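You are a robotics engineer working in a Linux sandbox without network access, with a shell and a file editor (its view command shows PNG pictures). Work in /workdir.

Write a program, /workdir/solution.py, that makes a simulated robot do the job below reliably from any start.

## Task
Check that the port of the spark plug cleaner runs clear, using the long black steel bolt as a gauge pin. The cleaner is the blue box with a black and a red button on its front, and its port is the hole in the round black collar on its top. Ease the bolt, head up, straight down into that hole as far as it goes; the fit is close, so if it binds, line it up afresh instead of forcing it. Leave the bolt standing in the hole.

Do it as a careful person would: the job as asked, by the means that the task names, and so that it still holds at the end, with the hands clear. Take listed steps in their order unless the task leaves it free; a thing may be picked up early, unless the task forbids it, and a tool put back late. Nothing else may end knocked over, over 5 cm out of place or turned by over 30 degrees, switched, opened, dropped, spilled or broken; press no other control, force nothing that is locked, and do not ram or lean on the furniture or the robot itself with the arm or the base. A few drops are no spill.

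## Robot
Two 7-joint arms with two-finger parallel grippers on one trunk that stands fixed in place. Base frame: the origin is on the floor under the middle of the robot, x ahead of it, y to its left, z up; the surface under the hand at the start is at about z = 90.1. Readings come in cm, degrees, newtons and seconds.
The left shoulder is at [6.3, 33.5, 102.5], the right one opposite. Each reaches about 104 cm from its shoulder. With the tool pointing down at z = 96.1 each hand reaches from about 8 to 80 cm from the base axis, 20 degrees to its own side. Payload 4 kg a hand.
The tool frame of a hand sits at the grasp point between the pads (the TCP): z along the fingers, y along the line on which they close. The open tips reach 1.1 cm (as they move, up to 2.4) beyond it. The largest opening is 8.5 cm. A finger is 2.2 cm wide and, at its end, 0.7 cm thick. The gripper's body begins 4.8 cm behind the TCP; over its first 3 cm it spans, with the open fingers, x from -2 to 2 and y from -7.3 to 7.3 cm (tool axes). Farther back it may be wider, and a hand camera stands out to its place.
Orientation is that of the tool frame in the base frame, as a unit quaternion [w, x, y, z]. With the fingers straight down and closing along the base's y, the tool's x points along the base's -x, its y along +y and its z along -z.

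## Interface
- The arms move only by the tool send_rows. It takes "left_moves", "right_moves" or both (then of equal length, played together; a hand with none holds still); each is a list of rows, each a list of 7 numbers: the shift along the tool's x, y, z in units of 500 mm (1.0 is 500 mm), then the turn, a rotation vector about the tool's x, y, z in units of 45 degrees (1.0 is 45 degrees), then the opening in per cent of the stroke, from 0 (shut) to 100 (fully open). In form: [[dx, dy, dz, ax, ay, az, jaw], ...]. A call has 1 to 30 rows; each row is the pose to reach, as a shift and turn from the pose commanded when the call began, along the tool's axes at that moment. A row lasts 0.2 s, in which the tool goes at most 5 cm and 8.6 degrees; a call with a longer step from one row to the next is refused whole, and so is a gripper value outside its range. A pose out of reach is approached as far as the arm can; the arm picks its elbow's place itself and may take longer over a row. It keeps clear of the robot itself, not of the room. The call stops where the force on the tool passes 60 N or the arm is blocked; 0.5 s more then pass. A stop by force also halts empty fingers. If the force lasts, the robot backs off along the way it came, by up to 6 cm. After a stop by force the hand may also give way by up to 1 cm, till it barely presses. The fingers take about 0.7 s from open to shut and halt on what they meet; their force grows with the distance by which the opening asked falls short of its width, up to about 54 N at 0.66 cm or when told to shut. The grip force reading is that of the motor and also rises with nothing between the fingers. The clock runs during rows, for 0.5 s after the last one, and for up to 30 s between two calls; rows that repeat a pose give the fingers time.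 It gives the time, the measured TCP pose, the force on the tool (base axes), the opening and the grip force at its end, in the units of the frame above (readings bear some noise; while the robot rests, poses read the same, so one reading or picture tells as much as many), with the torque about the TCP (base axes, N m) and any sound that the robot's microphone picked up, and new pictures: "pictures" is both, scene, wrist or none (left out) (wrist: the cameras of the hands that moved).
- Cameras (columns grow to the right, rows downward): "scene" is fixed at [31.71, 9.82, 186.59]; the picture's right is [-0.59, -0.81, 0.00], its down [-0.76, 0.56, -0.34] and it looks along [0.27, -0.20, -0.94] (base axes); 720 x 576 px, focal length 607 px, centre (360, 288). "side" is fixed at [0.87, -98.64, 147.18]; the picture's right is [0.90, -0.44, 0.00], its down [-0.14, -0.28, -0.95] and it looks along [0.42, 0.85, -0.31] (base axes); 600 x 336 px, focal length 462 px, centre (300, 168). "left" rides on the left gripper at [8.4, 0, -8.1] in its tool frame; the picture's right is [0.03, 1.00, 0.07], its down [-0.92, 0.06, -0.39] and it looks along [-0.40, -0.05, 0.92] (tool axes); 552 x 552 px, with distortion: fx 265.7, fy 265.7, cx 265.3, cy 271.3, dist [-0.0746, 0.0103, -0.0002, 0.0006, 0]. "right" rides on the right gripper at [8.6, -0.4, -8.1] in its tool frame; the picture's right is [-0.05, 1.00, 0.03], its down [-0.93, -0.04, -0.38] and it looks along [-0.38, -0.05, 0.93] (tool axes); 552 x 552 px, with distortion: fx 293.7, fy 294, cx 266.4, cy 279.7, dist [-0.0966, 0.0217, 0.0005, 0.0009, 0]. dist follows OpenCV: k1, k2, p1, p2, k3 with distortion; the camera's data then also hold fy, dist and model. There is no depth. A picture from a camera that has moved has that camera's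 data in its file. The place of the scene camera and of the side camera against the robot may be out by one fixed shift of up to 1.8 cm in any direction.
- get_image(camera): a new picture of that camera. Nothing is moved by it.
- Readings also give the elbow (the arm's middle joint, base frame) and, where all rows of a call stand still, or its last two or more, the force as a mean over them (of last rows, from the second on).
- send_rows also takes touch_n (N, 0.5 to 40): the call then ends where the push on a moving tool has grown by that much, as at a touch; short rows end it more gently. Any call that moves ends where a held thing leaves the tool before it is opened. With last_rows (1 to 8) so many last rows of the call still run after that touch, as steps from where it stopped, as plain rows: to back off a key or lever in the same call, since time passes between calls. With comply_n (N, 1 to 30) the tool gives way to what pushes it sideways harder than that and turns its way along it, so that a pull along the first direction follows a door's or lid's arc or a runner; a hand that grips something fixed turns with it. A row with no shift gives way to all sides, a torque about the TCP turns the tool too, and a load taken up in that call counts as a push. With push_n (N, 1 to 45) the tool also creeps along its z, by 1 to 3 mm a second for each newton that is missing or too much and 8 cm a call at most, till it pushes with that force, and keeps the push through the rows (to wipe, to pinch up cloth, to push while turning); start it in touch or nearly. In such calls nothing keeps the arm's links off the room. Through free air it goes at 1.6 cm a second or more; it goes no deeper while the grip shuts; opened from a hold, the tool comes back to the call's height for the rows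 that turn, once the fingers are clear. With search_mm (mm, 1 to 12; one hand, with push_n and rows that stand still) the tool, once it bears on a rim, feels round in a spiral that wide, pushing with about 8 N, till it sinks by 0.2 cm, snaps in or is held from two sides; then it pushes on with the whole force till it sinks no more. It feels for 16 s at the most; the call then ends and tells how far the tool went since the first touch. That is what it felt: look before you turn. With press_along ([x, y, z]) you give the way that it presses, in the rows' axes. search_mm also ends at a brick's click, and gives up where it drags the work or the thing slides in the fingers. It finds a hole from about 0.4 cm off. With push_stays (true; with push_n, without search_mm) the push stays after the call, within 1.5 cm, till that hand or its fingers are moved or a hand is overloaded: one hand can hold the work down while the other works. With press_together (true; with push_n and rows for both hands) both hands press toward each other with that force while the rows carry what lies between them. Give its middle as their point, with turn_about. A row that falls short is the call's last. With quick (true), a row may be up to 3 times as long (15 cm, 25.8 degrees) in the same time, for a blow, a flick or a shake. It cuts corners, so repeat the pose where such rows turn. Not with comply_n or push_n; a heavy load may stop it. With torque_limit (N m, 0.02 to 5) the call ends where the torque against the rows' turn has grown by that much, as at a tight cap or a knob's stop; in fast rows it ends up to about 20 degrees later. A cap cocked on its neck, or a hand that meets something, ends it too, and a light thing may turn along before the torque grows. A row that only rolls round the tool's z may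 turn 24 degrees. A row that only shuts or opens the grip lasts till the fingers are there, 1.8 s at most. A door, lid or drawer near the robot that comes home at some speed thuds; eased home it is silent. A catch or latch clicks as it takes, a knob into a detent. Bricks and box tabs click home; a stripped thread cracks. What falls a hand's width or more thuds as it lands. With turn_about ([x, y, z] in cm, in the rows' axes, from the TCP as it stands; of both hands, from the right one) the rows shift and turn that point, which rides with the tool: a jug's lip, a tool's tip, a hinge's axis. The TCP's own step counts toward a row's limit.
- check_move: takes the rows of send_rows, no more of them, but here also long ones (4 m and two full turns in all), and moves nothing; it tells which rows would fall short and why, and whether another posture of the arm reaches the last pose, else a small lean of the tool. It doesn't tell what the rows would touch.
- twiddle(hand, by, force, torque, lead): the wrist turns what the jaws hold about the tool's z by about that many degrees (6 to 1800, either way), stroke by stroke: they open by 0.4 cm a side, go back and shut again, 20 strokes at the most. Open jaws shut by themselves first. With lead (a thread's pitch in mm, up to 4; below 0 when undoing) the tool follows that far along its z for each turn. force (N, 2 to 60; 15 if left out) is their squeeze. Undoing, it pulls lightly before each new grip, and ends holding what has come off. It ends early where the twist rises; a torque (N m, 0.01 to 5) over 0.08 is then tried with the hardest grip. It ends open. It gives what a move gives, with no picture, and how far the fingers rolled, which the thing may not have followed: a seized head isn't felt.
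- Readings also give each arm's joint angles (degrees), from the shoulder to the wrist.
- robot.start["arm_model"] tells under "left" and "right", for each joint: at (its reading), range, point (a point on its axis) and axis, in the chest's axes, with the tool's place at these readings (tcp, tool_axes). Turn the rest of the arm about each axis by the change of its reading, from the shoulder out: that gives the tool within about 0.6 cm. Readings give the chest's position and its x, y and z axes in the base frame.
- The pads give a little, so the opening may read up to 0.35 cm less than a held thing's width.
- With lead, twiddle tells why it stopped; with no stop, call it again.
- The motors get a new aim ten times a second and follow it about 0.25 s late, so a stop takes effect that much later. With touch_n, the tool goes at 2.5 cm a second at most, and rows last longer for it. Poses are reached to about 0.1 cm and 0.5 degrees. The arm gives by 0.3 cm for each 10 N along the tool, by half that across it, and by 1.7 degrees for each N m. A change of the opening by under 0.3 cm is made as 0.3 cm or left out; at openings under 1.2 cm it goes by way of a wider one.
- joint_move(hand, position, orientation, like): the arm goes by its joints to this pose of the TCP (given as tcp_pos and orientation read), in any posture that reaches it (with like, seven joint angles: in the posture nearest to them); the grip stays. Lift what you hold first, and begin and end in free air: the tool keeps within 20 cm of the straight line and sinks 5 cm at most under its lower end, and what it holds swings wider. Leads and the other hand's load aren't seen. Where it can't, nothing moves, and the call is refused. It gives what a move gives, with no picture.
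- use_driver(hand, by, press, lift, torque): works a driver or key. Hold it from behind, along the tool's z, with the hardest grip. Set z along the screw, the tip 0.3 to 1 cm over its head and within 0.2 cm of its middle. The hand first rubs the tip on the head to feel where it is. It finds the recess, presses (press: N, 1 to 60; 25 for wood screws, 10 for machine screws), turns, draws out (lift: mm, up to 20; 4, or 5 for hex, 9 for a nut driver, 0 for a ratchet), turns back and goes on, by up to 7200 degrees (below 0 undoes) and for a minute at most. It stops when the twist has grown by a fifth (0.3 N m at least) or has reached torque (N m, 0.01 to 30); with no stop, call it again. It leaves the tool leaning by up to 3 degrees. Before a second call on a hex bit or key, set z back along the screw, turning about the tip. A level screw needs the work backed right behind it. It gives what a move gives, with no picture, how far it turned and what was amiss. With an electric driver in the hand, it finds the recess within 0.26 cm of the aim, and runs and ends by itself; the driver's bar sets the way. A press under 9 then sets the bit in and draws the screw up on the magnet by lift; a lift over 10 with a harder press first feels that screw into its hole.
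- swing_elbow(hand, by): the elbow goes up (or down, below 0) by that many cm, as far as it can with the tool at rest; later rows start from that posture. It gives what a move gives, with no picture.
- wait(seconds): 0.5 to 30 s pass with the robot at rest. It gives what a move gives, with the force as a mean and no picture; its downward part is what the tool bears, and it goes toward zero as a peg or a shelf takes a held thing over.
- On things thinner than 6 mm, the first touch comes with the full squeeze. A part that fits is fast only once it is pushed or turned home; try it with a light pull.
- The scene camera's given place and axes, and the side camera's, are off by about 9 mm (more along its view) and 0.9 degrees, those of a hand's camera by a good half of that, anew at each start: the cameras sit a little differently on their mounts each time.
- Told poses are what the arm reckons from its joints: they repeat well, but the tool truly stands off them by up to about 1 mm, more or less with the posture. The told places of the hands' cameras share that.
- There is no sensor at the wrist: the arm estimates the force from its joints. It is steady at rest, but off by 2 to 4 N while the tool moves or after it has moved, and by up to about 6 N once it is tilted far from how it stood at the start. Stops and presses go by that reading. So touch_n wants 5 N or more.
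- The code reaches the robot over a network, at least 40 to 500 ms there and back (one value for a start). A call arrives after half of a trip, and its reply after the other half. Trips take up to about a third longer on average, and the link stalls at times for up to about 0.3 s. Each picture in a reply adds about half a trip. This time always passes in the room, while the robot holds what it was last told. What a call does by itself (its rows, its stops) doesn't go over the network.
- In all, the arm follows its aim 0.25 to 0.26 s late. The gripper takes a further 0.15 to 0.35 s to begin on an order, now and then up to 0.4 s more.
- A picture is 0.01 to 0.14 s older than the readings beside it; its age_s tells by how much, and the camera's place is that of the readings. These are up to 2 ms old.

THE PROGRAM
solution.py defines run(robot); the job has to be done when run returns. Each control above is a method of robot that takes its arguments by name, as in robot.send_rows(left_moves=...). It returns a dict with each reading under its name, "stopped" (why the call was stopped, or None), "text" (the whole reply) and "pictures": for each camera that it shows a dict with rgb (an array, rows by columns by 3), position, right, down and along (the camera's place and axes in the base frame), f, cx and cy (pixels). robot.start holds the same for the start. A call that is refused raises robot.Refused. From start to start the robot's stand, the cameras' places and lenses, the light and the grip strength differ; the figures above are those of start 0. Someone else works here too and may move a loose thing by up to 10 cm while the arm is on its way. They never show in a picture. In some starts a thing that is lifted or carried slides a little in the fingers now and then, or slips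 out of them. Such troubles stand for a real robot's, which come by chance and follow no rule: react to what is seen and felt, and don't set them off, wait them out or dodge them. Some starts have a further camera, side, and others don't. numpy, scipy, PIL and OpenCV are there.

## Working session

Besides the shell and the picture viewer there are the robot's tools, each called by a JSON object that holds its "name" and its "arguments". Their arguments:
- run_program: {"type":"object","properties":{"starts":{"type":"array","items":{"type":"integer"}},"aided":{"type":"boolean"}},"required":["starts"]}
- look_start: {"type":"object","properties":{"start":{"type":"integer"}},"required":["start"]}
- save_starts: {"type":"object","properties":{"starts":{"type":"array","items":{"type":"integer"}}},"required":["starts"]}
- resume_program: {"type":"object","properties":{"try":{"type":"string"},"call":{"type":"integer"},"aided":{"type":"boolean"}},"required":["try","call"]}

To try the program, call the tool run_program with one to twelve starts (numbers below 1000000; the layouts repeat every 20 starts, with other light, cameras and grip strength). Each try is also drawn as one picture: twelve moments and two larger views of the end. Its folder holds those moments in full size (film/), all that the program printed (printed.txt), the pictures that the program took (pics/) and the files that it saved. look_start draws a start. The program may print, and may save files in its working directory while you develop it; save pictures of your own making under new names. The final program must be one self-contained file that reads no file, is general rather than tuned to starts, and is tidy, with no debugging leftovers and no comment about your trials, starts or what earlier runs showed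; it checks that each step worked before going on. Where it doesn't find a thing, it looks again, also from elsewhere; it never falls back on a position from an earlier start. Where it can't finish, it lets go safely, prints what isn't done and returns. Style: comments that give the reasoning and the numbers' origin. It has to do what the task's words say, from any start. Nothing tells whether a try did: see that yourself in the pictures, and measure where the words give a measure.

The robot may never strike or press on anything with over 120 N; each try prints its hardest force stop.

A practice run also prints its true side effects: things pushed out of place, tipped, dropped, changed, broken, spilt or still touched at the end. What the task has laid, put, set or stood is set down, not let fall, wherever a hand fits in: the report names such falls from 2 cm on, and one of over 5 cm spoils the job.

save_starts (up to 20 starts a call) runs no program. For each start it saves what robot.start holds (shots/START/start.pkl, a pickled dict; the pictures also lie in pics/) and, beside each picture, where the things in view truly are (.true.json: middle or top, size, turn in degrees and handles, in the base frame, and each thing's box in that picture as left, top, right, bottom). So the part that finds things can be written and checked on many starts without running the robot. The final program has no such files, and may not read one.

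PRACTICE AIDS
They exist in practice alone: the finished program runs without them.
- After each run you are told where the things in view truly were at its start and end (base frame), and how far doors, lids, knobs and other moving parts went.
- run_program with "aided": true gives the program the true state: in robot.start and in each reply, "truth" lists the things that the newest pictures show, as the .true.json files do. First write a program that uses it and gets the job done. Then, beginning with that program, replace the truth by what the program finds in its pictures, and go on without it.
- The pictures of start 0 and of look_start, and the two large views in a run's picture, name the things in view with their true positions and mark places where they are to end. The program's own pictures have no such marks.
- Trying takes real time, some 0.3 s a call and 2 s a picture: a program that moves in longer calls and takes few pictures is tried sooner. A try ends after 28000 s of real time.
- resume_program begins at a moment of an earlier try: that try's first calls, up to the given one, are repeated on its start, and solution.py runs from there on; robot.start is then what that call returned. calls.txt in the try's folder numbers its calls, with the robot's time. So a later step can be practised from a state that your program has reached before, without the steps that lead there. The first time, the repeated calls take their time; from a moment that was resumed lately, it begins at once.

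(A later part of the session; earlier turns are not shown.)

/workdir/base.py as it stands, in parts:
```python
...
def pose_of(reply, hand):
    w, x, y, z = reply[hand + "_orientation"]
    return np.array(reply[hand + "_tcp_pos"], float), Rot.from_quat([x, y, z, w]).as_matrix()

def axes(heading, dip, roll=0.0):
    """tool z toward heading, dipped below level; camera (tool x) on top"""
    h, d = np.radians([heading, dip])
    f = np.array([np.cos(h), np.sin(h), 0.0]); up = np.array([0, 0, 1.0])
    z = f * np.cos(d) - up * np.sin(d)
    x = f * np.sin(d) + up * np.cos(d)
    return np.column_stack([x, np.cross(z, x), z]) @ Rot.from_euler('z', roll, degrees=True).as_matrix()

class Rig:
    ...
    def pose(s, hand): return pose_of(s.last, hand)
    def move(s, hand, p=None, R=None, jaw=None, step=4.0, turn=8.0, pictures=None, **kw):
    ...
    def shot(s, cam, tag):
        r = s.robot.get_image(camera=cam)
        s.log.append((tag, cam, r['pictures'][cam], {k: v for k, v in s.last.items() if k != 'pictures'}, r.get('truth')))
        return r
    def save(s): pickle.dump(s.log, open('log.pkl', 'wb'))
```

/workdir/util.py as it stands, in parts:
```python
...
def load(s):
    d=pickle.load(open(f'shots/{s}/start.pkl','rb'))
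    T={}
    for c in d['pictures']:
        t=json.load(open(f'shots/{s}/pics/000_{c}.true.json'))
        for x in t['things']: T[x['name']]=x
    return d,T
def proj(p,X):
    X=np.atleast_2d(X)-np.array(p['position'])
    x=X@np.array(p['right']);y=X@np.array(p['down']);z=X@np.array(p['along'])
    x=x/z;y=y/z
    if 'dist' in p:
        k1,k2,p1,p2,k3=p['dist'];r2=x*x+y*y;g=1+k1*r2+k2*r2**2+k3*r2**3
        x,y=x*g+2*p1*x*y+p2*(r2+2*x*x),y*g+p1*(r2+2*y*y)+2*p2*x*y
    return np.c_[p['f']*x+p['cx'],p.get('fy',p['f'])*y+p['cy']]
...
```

```bash
cd /workdir && head -36 runs/003_start2/printed.txt | cut -c1-400 | grep -v '^right_' ; python3 -c "
from util import *
L=pickle.load(open('runs/003_start2/log.pkl','rb'))
ims=[l[2]['rgb'][:,:,::-1] for l in L if l[0] in ('pre','lift','up','h1','h2','h3')]
cv2.imwrite('pics/a.png',np.vstack([np.hstack(ims[:3]),np.hstack(ims[3:])]))
"
```

```text
right t 3.0 at [ 44.95 -35.06 118.01] err [-0.05 -0.06  0.01] [-0.    0.16 -0.16] F [0.8, 0.5, 0.2] w 8.52 q [7.4, 10.9, 14.1, 69.9, -2.7, 99.7, 95.8] None
left t 6.1 at [ 42.     7.96 118.  ] err [ 0.   -0.04  0.  ] [ 0.32  0.   -0.  ] F [1.5, 1.0, 0.6] w 8.52 q [15.7, 21.2, -32.7, 58.8, 11.8, 103.1, 46.0] None
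left t 9.5 at [ 47.59   0.39 105.92] err [-0.01 -0.01  0.02] [-0.35  0.1   0.07] F [0.2, 1.0, 1.7] w 3.84 q [32.0, 31.2, -11.1, 62.4, 5.4, 86.8, -47.9] None
left t 11.0 at [50.02  0.65 93.46] err [ 0.02 -0.    0.03] [ 0.08 -0.18 -0.03] F [-1.2, -1.5, 0.2] w 3.84 q [27.0, 42.5, -12.9, 66.3, 3.5, 77.8, -44.0] None
{'centre': [47.6, 0.4, 89.9], 'yaw': -84.0, 'tilt': 92, 'foot_top_z': [88.6, 91.2]}
left t 14.6 at [50.03  0.67 91.51] err [0.03 0.02 1.58] [ 0.09 -0.3  -0.03] F [-1.8, -0.3, 0.8] w 3.84 q [27.1, 43.4, -12.7, 68.3, 3.6, 74.8, -43.9] stopped in row 13 (left hand): the force on the tool changed by as much as was asked; the commanded pose now lies on the row's line, as far along as the tool got
t: 14.6
left_tcp_pos: [50.03, 0.67, 91.51]
left_orientation: [0.003, 0.996, 0.052, -0.067]
left_ft_force: [-1.8, -0.3, 0.8]
left_wrist_torque: [0.12, -0.36, -0.16]
left_grip_width: 3.84
left_gripper_force: 0.1
left_joint angles: [27.1, 43.4, -12.7, 68.3, 3.6, 74.8, -43.9]
left_elbow: [31.88, 20.41, 133.19]
left joints allow a turn about the tool's z of: [250.0, -160.0]
chest position: [-0.0, -0.01, 102.47]
chest axes: [[1.0, 0.0, 0.0], [0.0, 1.0, 0.0], [0.0, 0.0, 1.0]]
stopped in row 13 (left hand): the force on the tool changed by as much as was asked; the commanded pose now lies on the row's line, as far along as the tool got table 89.0
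left t 15.5 at [50.    0.6  92.01] err [-0.   -0.05  0.  ] [-0.28  0.25 -0.  ] F [-0.8, 0.5, -0.7] w 3.84 q [26.8, 43.4, -12.9, 67.2, 3.2, 76.2, -43.6] None
left t 17.2 at [49.99  0.6  92.01] err [-0.01  0.    0.  ] [0. 0. 0.] F [-0.6, 0.5, -0.7] w 1.39 q [26.8, 43.4, -12.9, 67.2, 3.2, 76.2, -43.6] None
t: 17.2
left_tcp_pos: [49.99, 0.6, 92.01]
left_orientation: [0.006, 0.996, 0.052, -0.072]
left_ft_force: [-0.6, 0.5, -0.7]
left_mean force: [-0.75, 0.54, -0.58]
left_wrist_torque: [-0.11, -0.27, 0.09]
left_grip_width: 1.39
```

View /workdir/pics/a.png

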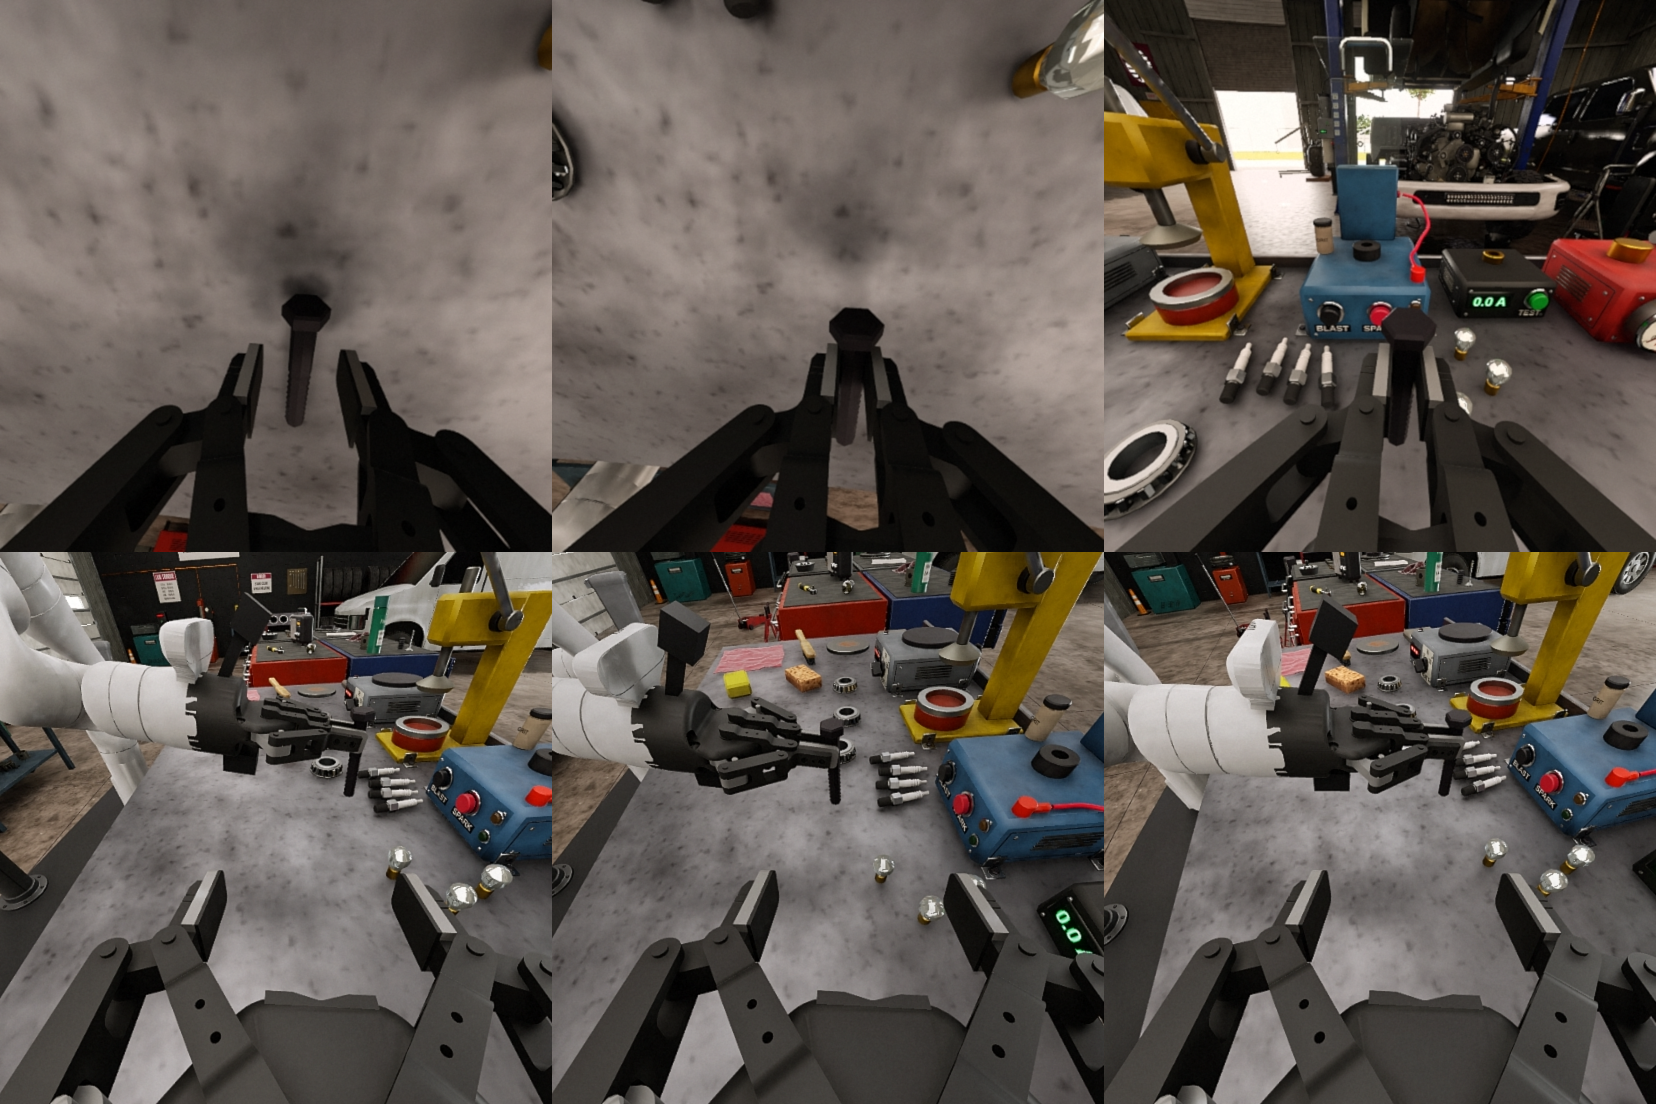

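```bash
cd /workdir && python3 -c "
from util import *
from base import *
L={l[0]:l for l in pickle.load(open('runs/003_start2/log.pkl','rb'))}
out=[]
for k in ('h1','h3'):
    p=L[k][2]; P,R=pose_of(L[k][3],'left')
    zz,xx=np.meshgrid(np.arange(-22,6,.025),np.arange(14,-10,-.025))
    X=P+np.stack([xx,0*xx-1.0,zz],-1).reshape(-1,3)@R.T
    uv=proj(p,X).reshape(*xx.shape,2).astype(np.float32)
    im=cv2.remap(p['rgb'][:,:,::-1].copy(),uv,None,cv2.INTER_CUBIC)
    im=(255*(im/255.)**.6).astype(np.uint8)
    for z in range(-22,6,2):
        u=int((z+22)*40);cv2.line(im,(u,0),(u,960),(0,255,0) if z else (0,0,255),1);cv2.putText(im,str(z),(u+2,15),0,.6,(0,255,255),2)
    for x in range(-10,14,2):
        u=int((14-x)*40);cv2.line(im,(0,u),(1120,u),(0,255,0) if x else (0,0,255),1);cv2.putText(im,str(x),(2,u-2),0,.6,(0,255,255),2)
    out.append(cv2.resize(im,None,fx=.65,fy=.65,interpolation=cv2.INTER_AREA))
cv2.imwrite('pics/a.png',np.hstack(out))
"; cat runs/003_start2/calls.txt | cut -c1-150 | tail -12
```

```text
9 17.4 s get_image
10 18.6 s send_rows
11 18.8 s get_image
12 22.2 s send_rows
13 22.4 s get_image
14 25.2 s send_rows
15 25.4 s get_image
16 26.8 s send_rows
17 27.0 s get_image
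18 28.4 s send_rows
19 28.6 s get_image
20 28.8 s get_image
```

View /workdir/pics/a.png

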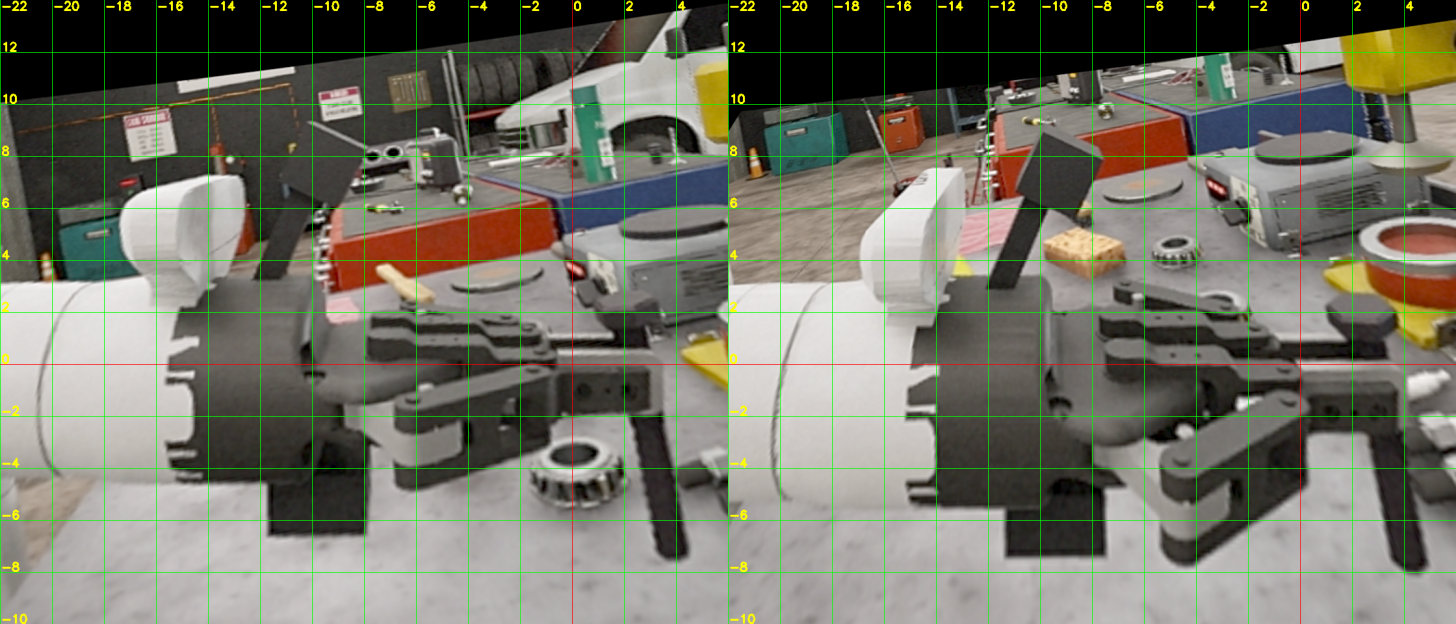

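```bash
cd /workdir && cat base.py > solution.py; cat >> solution.py <<'E'

def tb(r):
    for t in r['truth']:
        if 'bolt' in t['name']: return {k: t[k] for k in ('centre','yaw','tilt','foot_top_z')}

def run(robot):
    g = Rig(robot); g.jaw['left'] = 0
    g.last = robot.wait(seconds=0.5)
    port = np.array([84.2, 6.1, 98.0]); Z = np.array([0, 0, 1.])
    try:
        g.move('right', [60, -25, 116], axes(70, 25))
        R = axes(0, 11)
        g.move('left', [60, 3, 111], R)
        g.move('left', port + [-2, 0, 12.5], R)
        g.move('right', port + [-5, -17, 9], axes(75, 20)); b = tb(g.shot('right', 'o1')); print(b)
        p = g.pose('left')[0] + (port - np.array(b['centre'])) * [1, 1, 0]
        g.move('left', p, R); print(tb(g.shot('left', 'hov')))
        g.move('right', port + [-3, -13, 9], axes(75, 25)); b = tb(g.shot('right', 'o2')); print(b)
        g.move('left', p - 6 * Z, R, step=0.2, touch_n=6); print(tb(g.shot('right', 'in'))); g.shot('left', 'inl')
        q = g.pose('left')[0] + 0.4 * Z
        for d in ([1, 0, 0], [-1, 0, 0], [0, 1, 0], [0, -1, 0]):
            g.move('left', q, R)
            for a in (0.1, 0.2, 0.3, 0.4):
                r = g.move('left', q + a * np.array(d), R)
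                if abs(np.dot(r['left_ft_force'], d)) > 12: break
            print(tb(g.shot('right', 'side')))
        g.move('left', q, R)
        g.move('left', q - Z, R, step=0.1, touch_n=6)
        g.move('left', jaw=50); print(tb(g.shot('right', 'open')))
        g.move('left', g.pose('left')[0] - 10 * R[:, 2], R); print(tb(g.shot('right', 'end'))); g.shot('left', 'endl')
    finally:
        g.save()
E
```

```text
(no output)
```

{"name": "resume_program", "arguments": {"try": "003_start2", "call": 20, "aided": true}}

```text
start 2: the program ran to its end; ended at 76 s after 44 calls; force stops 0; side effects: none; picture: runs/004_start2/film.png
truly, at the start (base frame, cm): long M14 bolt middle [47.6, 0.4, 89.9], turned -84.0 degrees; plug port top [84.2, 6.1, 98.0], turned -84.0 degrees; 68 mm wheel bearing middle [57.1, 22.0, 90.1], turned 1.0 degrees; 68 mm wheel bearing middle [58.6, 35.1, 90.1], turned -34.0 degrees; bearing packer feed lever middle [75.6, 26.1, 121.1], turned to -0.0 degrees (shut 0.0, open 70.0); spark plug middle [67.1, 19.8, 89.9], turned -77.0 degrees; spark plug middle [68.6, 15.8, 89.9], turned -85.0 degrees; spark plug middle [67.8, 12.3, 89.9], turned -85.0 degrees; spark plug middle [67.7, 8.9, 89.9], turned -74.0 degrees; tail lamp bulb middle [62.9, -5.3, 91.5], turned -90.0 degrees; blast button middle [72.9, 9.4, 94.5], slid to -0.0 (shut 0.0, open 0.4); bearing packer quill middle [78.5, 32.6, 106.3], slid to -0.0 (shut 0.0, open 7.5); tail lamp bulb middle [67.6, -10.5, 91.5], turned -122.0 degrees; spark button middle [73.6, 3.0, 94.5], slid to -0.0 (shut 0.0, open 0.4); shop sponge middle [28.2, 53.7, 90.8]; 68 mm wheel bearing middle [58.3, 51.8, 90.1], turned -96.0 degrees
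truly, at the end (base frame, cm): 
truly, parts that move: bearing packer feed lever turns from 0 (shut) to 70 (open) degrees: -0 at the start, -0 to -0 on the way, -0 at the end; blast button slides from 0 (shut) to 4 (open) mm: -0 at the start, -0 to -0 on the way, -0 at the end; bearing packer quill slides from 0 (shut) to 75 (open) mm: -0 at the start, -0 to -0 on the way, -0 at the end; spark button slides from 0 (shut) to 4 (open) mm: -0 at the start, -0 to -0 on the way, -0 at the end; cap tester pump turns from 0 (shut) to 32 (open) degrees: -0 at the start, -0 to -0 on the way, -0 at the end; bulb test button slides from 0 (shut) to 4 (open) mm: -0 at the start, -0 to -0 on the way, -0 at the end; plug shield turns from 0 (shut) to 100 (open) degrees: 97.5 at the start, 97.5 to 97.5 on the way, 97.5 at the end
eft t 59.3 at [ 82.08   6.11 105.94] err [-0.04 -0.08  0.01] [-0.07  0.45  0.09] F [0.1, 4.3, 3.8] w 1.37 q [42.5, 45.1, 20.6, 87.2, 130.1, 30.8, -155.7] None
left t 60.1 at [ 82.15   6.33 105.98] err [0.03 0.04 0.05] [ 0.25 -0.13  0.06] F [-1.4, 3.6, 3.2] w 1.37 q [42.2, 45.3, 20.3, 87.5, 131.2, 31.8, -156.5] None
left t 61.0 at [ 82.08   6.36 105.92] err [-0.04 -0.03 -0.01] [ 0.09 -0.13  0.07] F [-0.9, 3.2, 3.1] w 1.37 q [42.1, 45.2, 20.1, 87.8, 131.5, 32.0, -156.8] None
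left t 62.1 at [ 82.13   6.42 105.93] err [ 0.01 -0.07  0.  ] [-0.19 -0.13 -0.31] F [-0.8, 2.0, 3.3] w 1.37 q [41.5, 45.0, 19.6, 87.9, 132.6, 32.0, -157.5] None
{'centre': [84.2, 6.4, 103.3], 'yaw': -76.0, 'tilt': 179, 'foot_top_z': [98.4, 108.3]}
left t 63.4 at [ 82.11   6.17 105.87] err [-0.01  0.08 -0.06] [0.   0.12 0.  ] F [-1.4, 3.8, 4.4] w 1.37 q [42.0, 45.2, 19.9, 87.5, 131.1, 31.7, -156.4] None
left t 64.2 at [ 82.17   6.02 105.97] err [0.05 0.03 0.04] [-0.16  0.12  0.02] F [-1.1, 4.2, 4.4] w 1.37 q [42.1, 45.3, 20.0, 87.2, 130.7, 31.5, -156.1] None
left t 65.1 at [ 82.09   5.9  105.89] err [-0.03  0.01 -0.04] [ 0.25 -0.29  0.06] F [-1.2, 4.0, 3.2] w 1.37 q [43.4, 45.7, 21.8, 87.3, 130.7, 31.2, -157.0] None
left t 66.0 at [ 82.18   5.82 106.03] err [0.06 0.03 0.1 ] [-0.16  0.12  0.02] F [-1.8, 5.2, 4.2] w 1.37 q [43.3, 45.6, 21.8, 86.9, 130.1, 30.6, -156.6] None
left t 66.9 at [ 82.14   5.8  105.88] err [ 0.02  0.11 -0.05] [ 0.1  -0.13  0.23] F [-0.7, 7.0, 4.5] w 1.37 q [43.5, 45.8, 21.9, 86.9, 129.9, 31.0, -156.4] None
{'centre': [84.2, 5.8, 103.3], 'yaw': -75.0, 'tilt': 180, 'foot_top_z': [98.4, 108.3]}
left t 68.8 at [ 82.09   6.01 105.96] err [-0.03 -0.08  0.03] [-0.16  0.12  0.02] F [-1.1, 4.4, 3.9] w 1.37 q [43.0, 45.4, 21.4, 87.3, 130.7, 30.9, -157.0] None
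left t 71.9 at [ 82.1    6.07 105.52] err [-0.02 -0.02  0.59] [-0.25 -0.29 -0.06] F [-0.7, 4.5, 6.1] w 1.37 q [42.4, 45.8, 20.4, 87.7, 131.9, 32.3, -158.0] stopped in row 11 (left hand): the force on the tool changed by as much as was asked; the commanded pose now lies on the row's line, as far along as the tool got
left t 73.9 at [ 82.1    6.06 105.47] err [ 0.   -0.01 -0.05] [0.18 0.48 0.15] F [-0.6, 4.5, 5.8] w 4.32 q [42.5, 45.7, 20.6, 87.5, 131.2, 31.6, -157.2] None
{'centre': [84.2, 6.0, 103.0], 'yaw': -75.0, 'tilt': 180, 'foot_top_z': [98.0, 107.9]}
left t 75.5 at [ 72.22   6.1  107.39] err [-0.06  0.04  0.01] [ 0.2  -0.13 -0.43] F [-0.8, 3.0, 4.8] w 4.32 q [50.0, 35.7, 19.7, 104.7, 130.9, 40.6, -158.3] None
None
```

```bash
cd /workdir && head -27 runs/004_start2/printed.txt | cut -c1-175 | sed 's/ q \[.*//' ; python3 -c "
from util import *
L=pickle.load(open('runs/004_start2/log.pkl','rb'))
ims=[l[2]['rgb'][:,:,::-1] for l in L if l[0] in ('o1','hov','o2','in','end','endl')]
cv2.imwrite('pics/a.png',np.vstack([np.hstack(ims[:3]),np.hstack(ims[3:])]))
"
```

```text
right t 31.8 at [ 59.98 -25.1  115.99] err [-0.02 -0.1  -0.01] [-0.03  0.43  0.08] F [-0.2, -4.2, 0.6] w 8.52
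left t 33.0 at [ 60.     3.   111.03] err [0.   0.   0.03] [-0.03 -0.13 -0.32] F [0.1, 3.5, 5.8] w 1.39
left t 35.0 at [ 82.12   6.14 110.41] err [-0.08  0.04 -0.09] [-0.02 -0.29 -0.16] F [-1.7, 3.5, 5.4] w 1.37
right t 37.8 at [ 79.34 -11.08 107.2 ] err [ 0.14 -0.18  0.2 ] [ 0.18 -0.12 -0.44] F [0.0, -4.4, 1.5] w 8.52
{'centre': [84.2, 6.2, 107.9], 'yaw': -81.0, 'tilt': 180, 'foot_top_z': [102.9, 112.8]}
left t 38.9 at [ 82.12   6.09 110.46] err [-0.04  0.01  0.07] [ 0.   -0.13  0.  ] F [-1.1, 4.6, 5.1] w 1.37
{'centre': [84.2, 6.1, 107.9], 'yaw': -81.0, 'tilt': 180, 'foot_top_z': [103.0, 112.9]}
right t 40.3 at [ 81.19  -6.95 106.82] err [-0.01 -0.05 -0.18] [-0.09  0.2   0.18] F [-0.2, -4.0, 1.1] w 8.52
{'centre': [84.3, 6.1, 107.9], 'yaw': -80.0, 'tilt': 180, 'foot_top_z': [102.9, 112.9]}
left t 47.3 at [ 82.12   6.09 105.53] err [-0.04  0.01  1.14] [-0.25  0.03 -0.06] F [-0.2, 5.3, 5.4] w 1.37
{'centre': [84.2, 6.1, 103.0], 'yaw': -76.0, 'tilt': 180, 'foot_top_z': [98.0, 107.9]}
left t 48.8 at [ 82.16   6.06 105.9 ] err [ 0.04 -0.03 -0.03] [-0.23  0.28  0.1 ] F [-0.9, 6.2, 4.3] w 1.37
left t 49.7 at [ 82.29   6.07 105.89] err [ 0.07 -0.02 -0.04] [0.25 0.12 0.06] F [-0.8, 6.4, 4.0] w 1.37
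left t 50.6 at [ 82.29   6.07 105.94] err [-0.03 -0.02  0.01] [0.25 0.12 0.06] F [-1.0, 6.1, 3.8] w 1.37
left t 51.5 at [ 82.43   6.1  105.89] err [ 0.01  0.01 -0.04] [ 0.02 -0.29  0.16] F [-0.6, 5.7, 3.3] w 1.37
left t 52.5 at [ 82.47   6.09 105.94] err [-0.05  0.    0.01] [-0.31  0.2   0.19] F [-1.8, 5.8, 2.8] w 1.37
{'centre': [84.5, 6.1, 103.4], 'yaw': -76.0, 'tilt': 179, 'foot_top_z': [98.4, 108.4]}
left t 53.7 at [ 82.09   6.1  106.01] err [-0.03  0.01  0.08] [ 0.04  0.03 -0.41] F [-0.8, 5.3, 2.9] w 1.37
left t 54.5 at [ 82.12   6.08 105.91] err [ 0.1  -0.01 -0.02] [0.09 0.03 0.07] F [-0.4, 5.7, 3.6] w 1.37
left t 55.4 at [ 81.89   6.1  105.94] err [-0.03  0.01  0.01] [ 0.02 -0.13  0.16] F [1.1, 4.9, 3.8] w 1.37
left t 56.3 at [ 81.89   6.1  105.93] err [0.07 0.01 0.  ] [ 0.09 -0.13  0.07] F [1.0, 5.0, 4.2] w 1.37
left t 57.2 at [ 81.85   6.11 105.93] err [0.13 0.02 0.  ] [-0.07 -0.45  0.09] F [5.0, 4.2, 3.5] w 1.37
{'centre': [83.9, 6.1, 103.4], 'yaw': -76.0, 'tilt': 179, 'foot_top_z': [98.4, 108.4]}
left t 58.4 at [ 81.93   6.09 105.88] err [-0.19  0.   -0.05] [-0.03  0.28 -0.32] F [0.9, 4.3, 4.1] w 1.37
left t 59.3 at [ 82.08   6.11 105.94] err [-0.04 -0.08  0.01] [-0.07  0.45  0.09] F [0.1, 4.3, 3.8] w 1.37
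left t 60.1 at [ 82.15   6.33 105.98] err [0.03 0.04 0.05] [ 0.25 -0.13  0.06] F [-1.4, 3.6, 3.2] w 1.37
left t 61.0 at [ 82.08   6.36 105.92] err [-0.04 -0.03 -0.01] [ 0.09 -0.13  0.07] F [-0.9, 3.2, 3.1] w 1.37
```

View /workdir/pics/a.png

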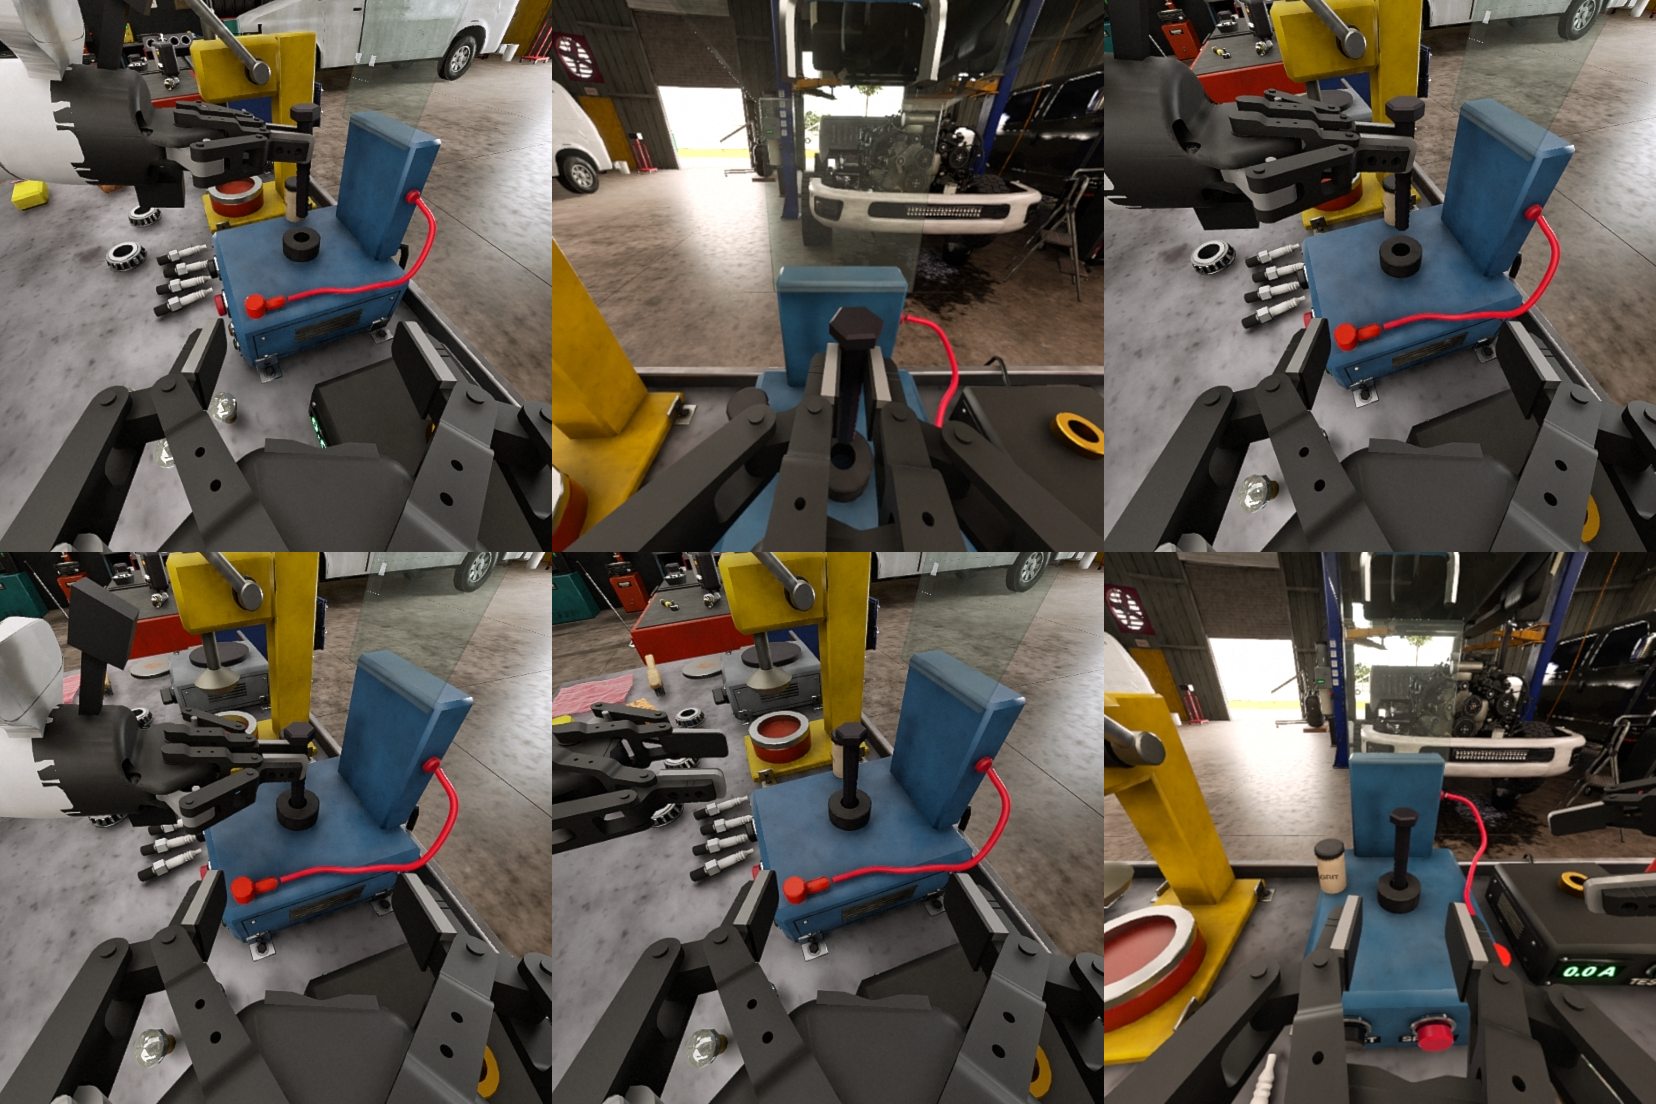

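```bash
cd /workdir && python3 -c "
from util import *
L=pickle.load(open('runs/004_start2/log.pkl','rb'))
for l in L[-3:]: print(l[0],[t['name'] for t in l[4]])
"; cat base.py > solution.py; cat >> solution.py <<'E'

def tb(r):
    for t in r.get('truth') or []:
        if 'bolt' in t['name']: return {k: t[k] for k in ('centre','yaw','tilt','size')}

def run(robot):
    import io, contextlib
    buf = io.StringIO()
    try:
        with contextlib.redirect_stdout(buf): run2(robot)
    finally:
        open('out.txt', 'w').write(buf.getvalue())

def run2(robot):
    g = Rig(robot)
    def shot(c, tag):
        b = tb(g.shot(c, tag)); P, R = g.pose('left')
        print('   ', tag, b, b and np.round(R.T @ (np.array(b['centre']) - P), 2)); return b
    T = {t['name']: t for t in robot.start['truth']}
    for c in robot.start['pictures']: g.log.append(('start_' + c, c, robot.start['pictures'][c], {k: v for k, v in robot.start.items() if k != 'pictures'}, robot.start['truth']))
    port = np.array(T['plug port']['top']); b = T['long M14 bolt']; print(b, T['plug port'])
    bolt = np.array(b['centre']); ph = T['plug port']['yaw'] + 90
    table = port[2] - 9
    Z = np.array([0, 0, 1.])
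    try:
        g.move('right', [48, -35, 118], axes(90, 90))
        g.move('left', bolt + [0, 3, 20], axes(-90, 90)); shot('left', 'b90')
        g.move('left', bolt + [0, 0, 20], axes(0, 90)); shot('left', 'b0')
        g.move('left', port + [-20, 0, 15], axes(0, 45)); shot('left', 'p1')
        g.move('right', port + [-12, -24, 14], axes(65, 30)); shot('right', 'p2')
        g.move('left', bolt + [0, 0, 16], axes(0, 90)); b = shot('left', 'b16') or b
        for h in (7, 2):
            bolt = np.array(b['centre']); hd = b['yaw'] + 90
            u = np.array([np.cos(np.radians(hd)), np.sin(np.radians(hd)), 0])
            R = axes(hd, 98); p = bolt + u * 1.8 - 1.8 * R[:, 2]
            g.move('left', p + h * Z, R, jaw=45); b = shot('left', 'b%d' % h) or b
        g.move('left', p - 1.5 * Z, R, step=0.3, touch_n=6)
        p1 = g.pose('left')[0]; print('touch', p1[2] - table)
        g.move('left', [p[0], p[1], p1[2] + 0.3], R)
        g.move('left', jaw=0); shot('left', 'held')
        g.move('left', p + 4 * Z, R); shot('left', 'lift')
        R = axes(-5, 10)
        r = g.move('left', [port[0] - 24, port[1], table + 20], R); shot('left', 'up'); shot('right', 'upr')
        if r['left_grip_width'] < 1: print(r['text']); shot('scene', 'lost'); return
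        r = g.move('left', port + [-7, 0, 11], R); shot('left', 'near'); shot('right', 'nearr')
        if r['left_grip_width'] < 1: print(r['text']); shot('scene', 'lost'); return
        g.move('left', port + [-1.8, 0, 11], R); shot('right', 'o0')
        g.move('right', port + [-6, -14, 9], axes(65, 25)); b = shot('right', 'o1'); shot('left', 'hov')
        r = g.move('right', port + [-1, -14, 11], axes(80, 35)); b = shot('right', 'o2')
        if r['left_grip_width'] < 1: print(r['text']); shot('scene', 'lost'); return
        p = g.pose('left')[0] + (port - np.array(b['centre'])) * [1, 1, 0]
        g.move('left', p - 1.2 * Z, R); shot('left', 'hov2'); shot('right', 'o3')
        g.move('left', p - 6 * Z, R, step=0.25, touch_n=6); shot('right', 'in')
        g.move('left', jaw=50)
        g.move('left', g.pose('left')[0] - 8 * R[:, 2], R); shot('right', 'end'); shot('left', 'endl')
    finally:
        g.save()
E
```

```text
open ['long M14 bolt', 'plug port', "spark lead's boot", 'spark lead', 'spark button', 'blast button', 'plug shield', 'tail lamp bulb', 'bulb tester', 'bulb test button', 'tail lamp bulb', 'spark plug', 'spark plug', 'spark plug', 'tail lamp bulb', 'spark plug']
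end []
endl []
```

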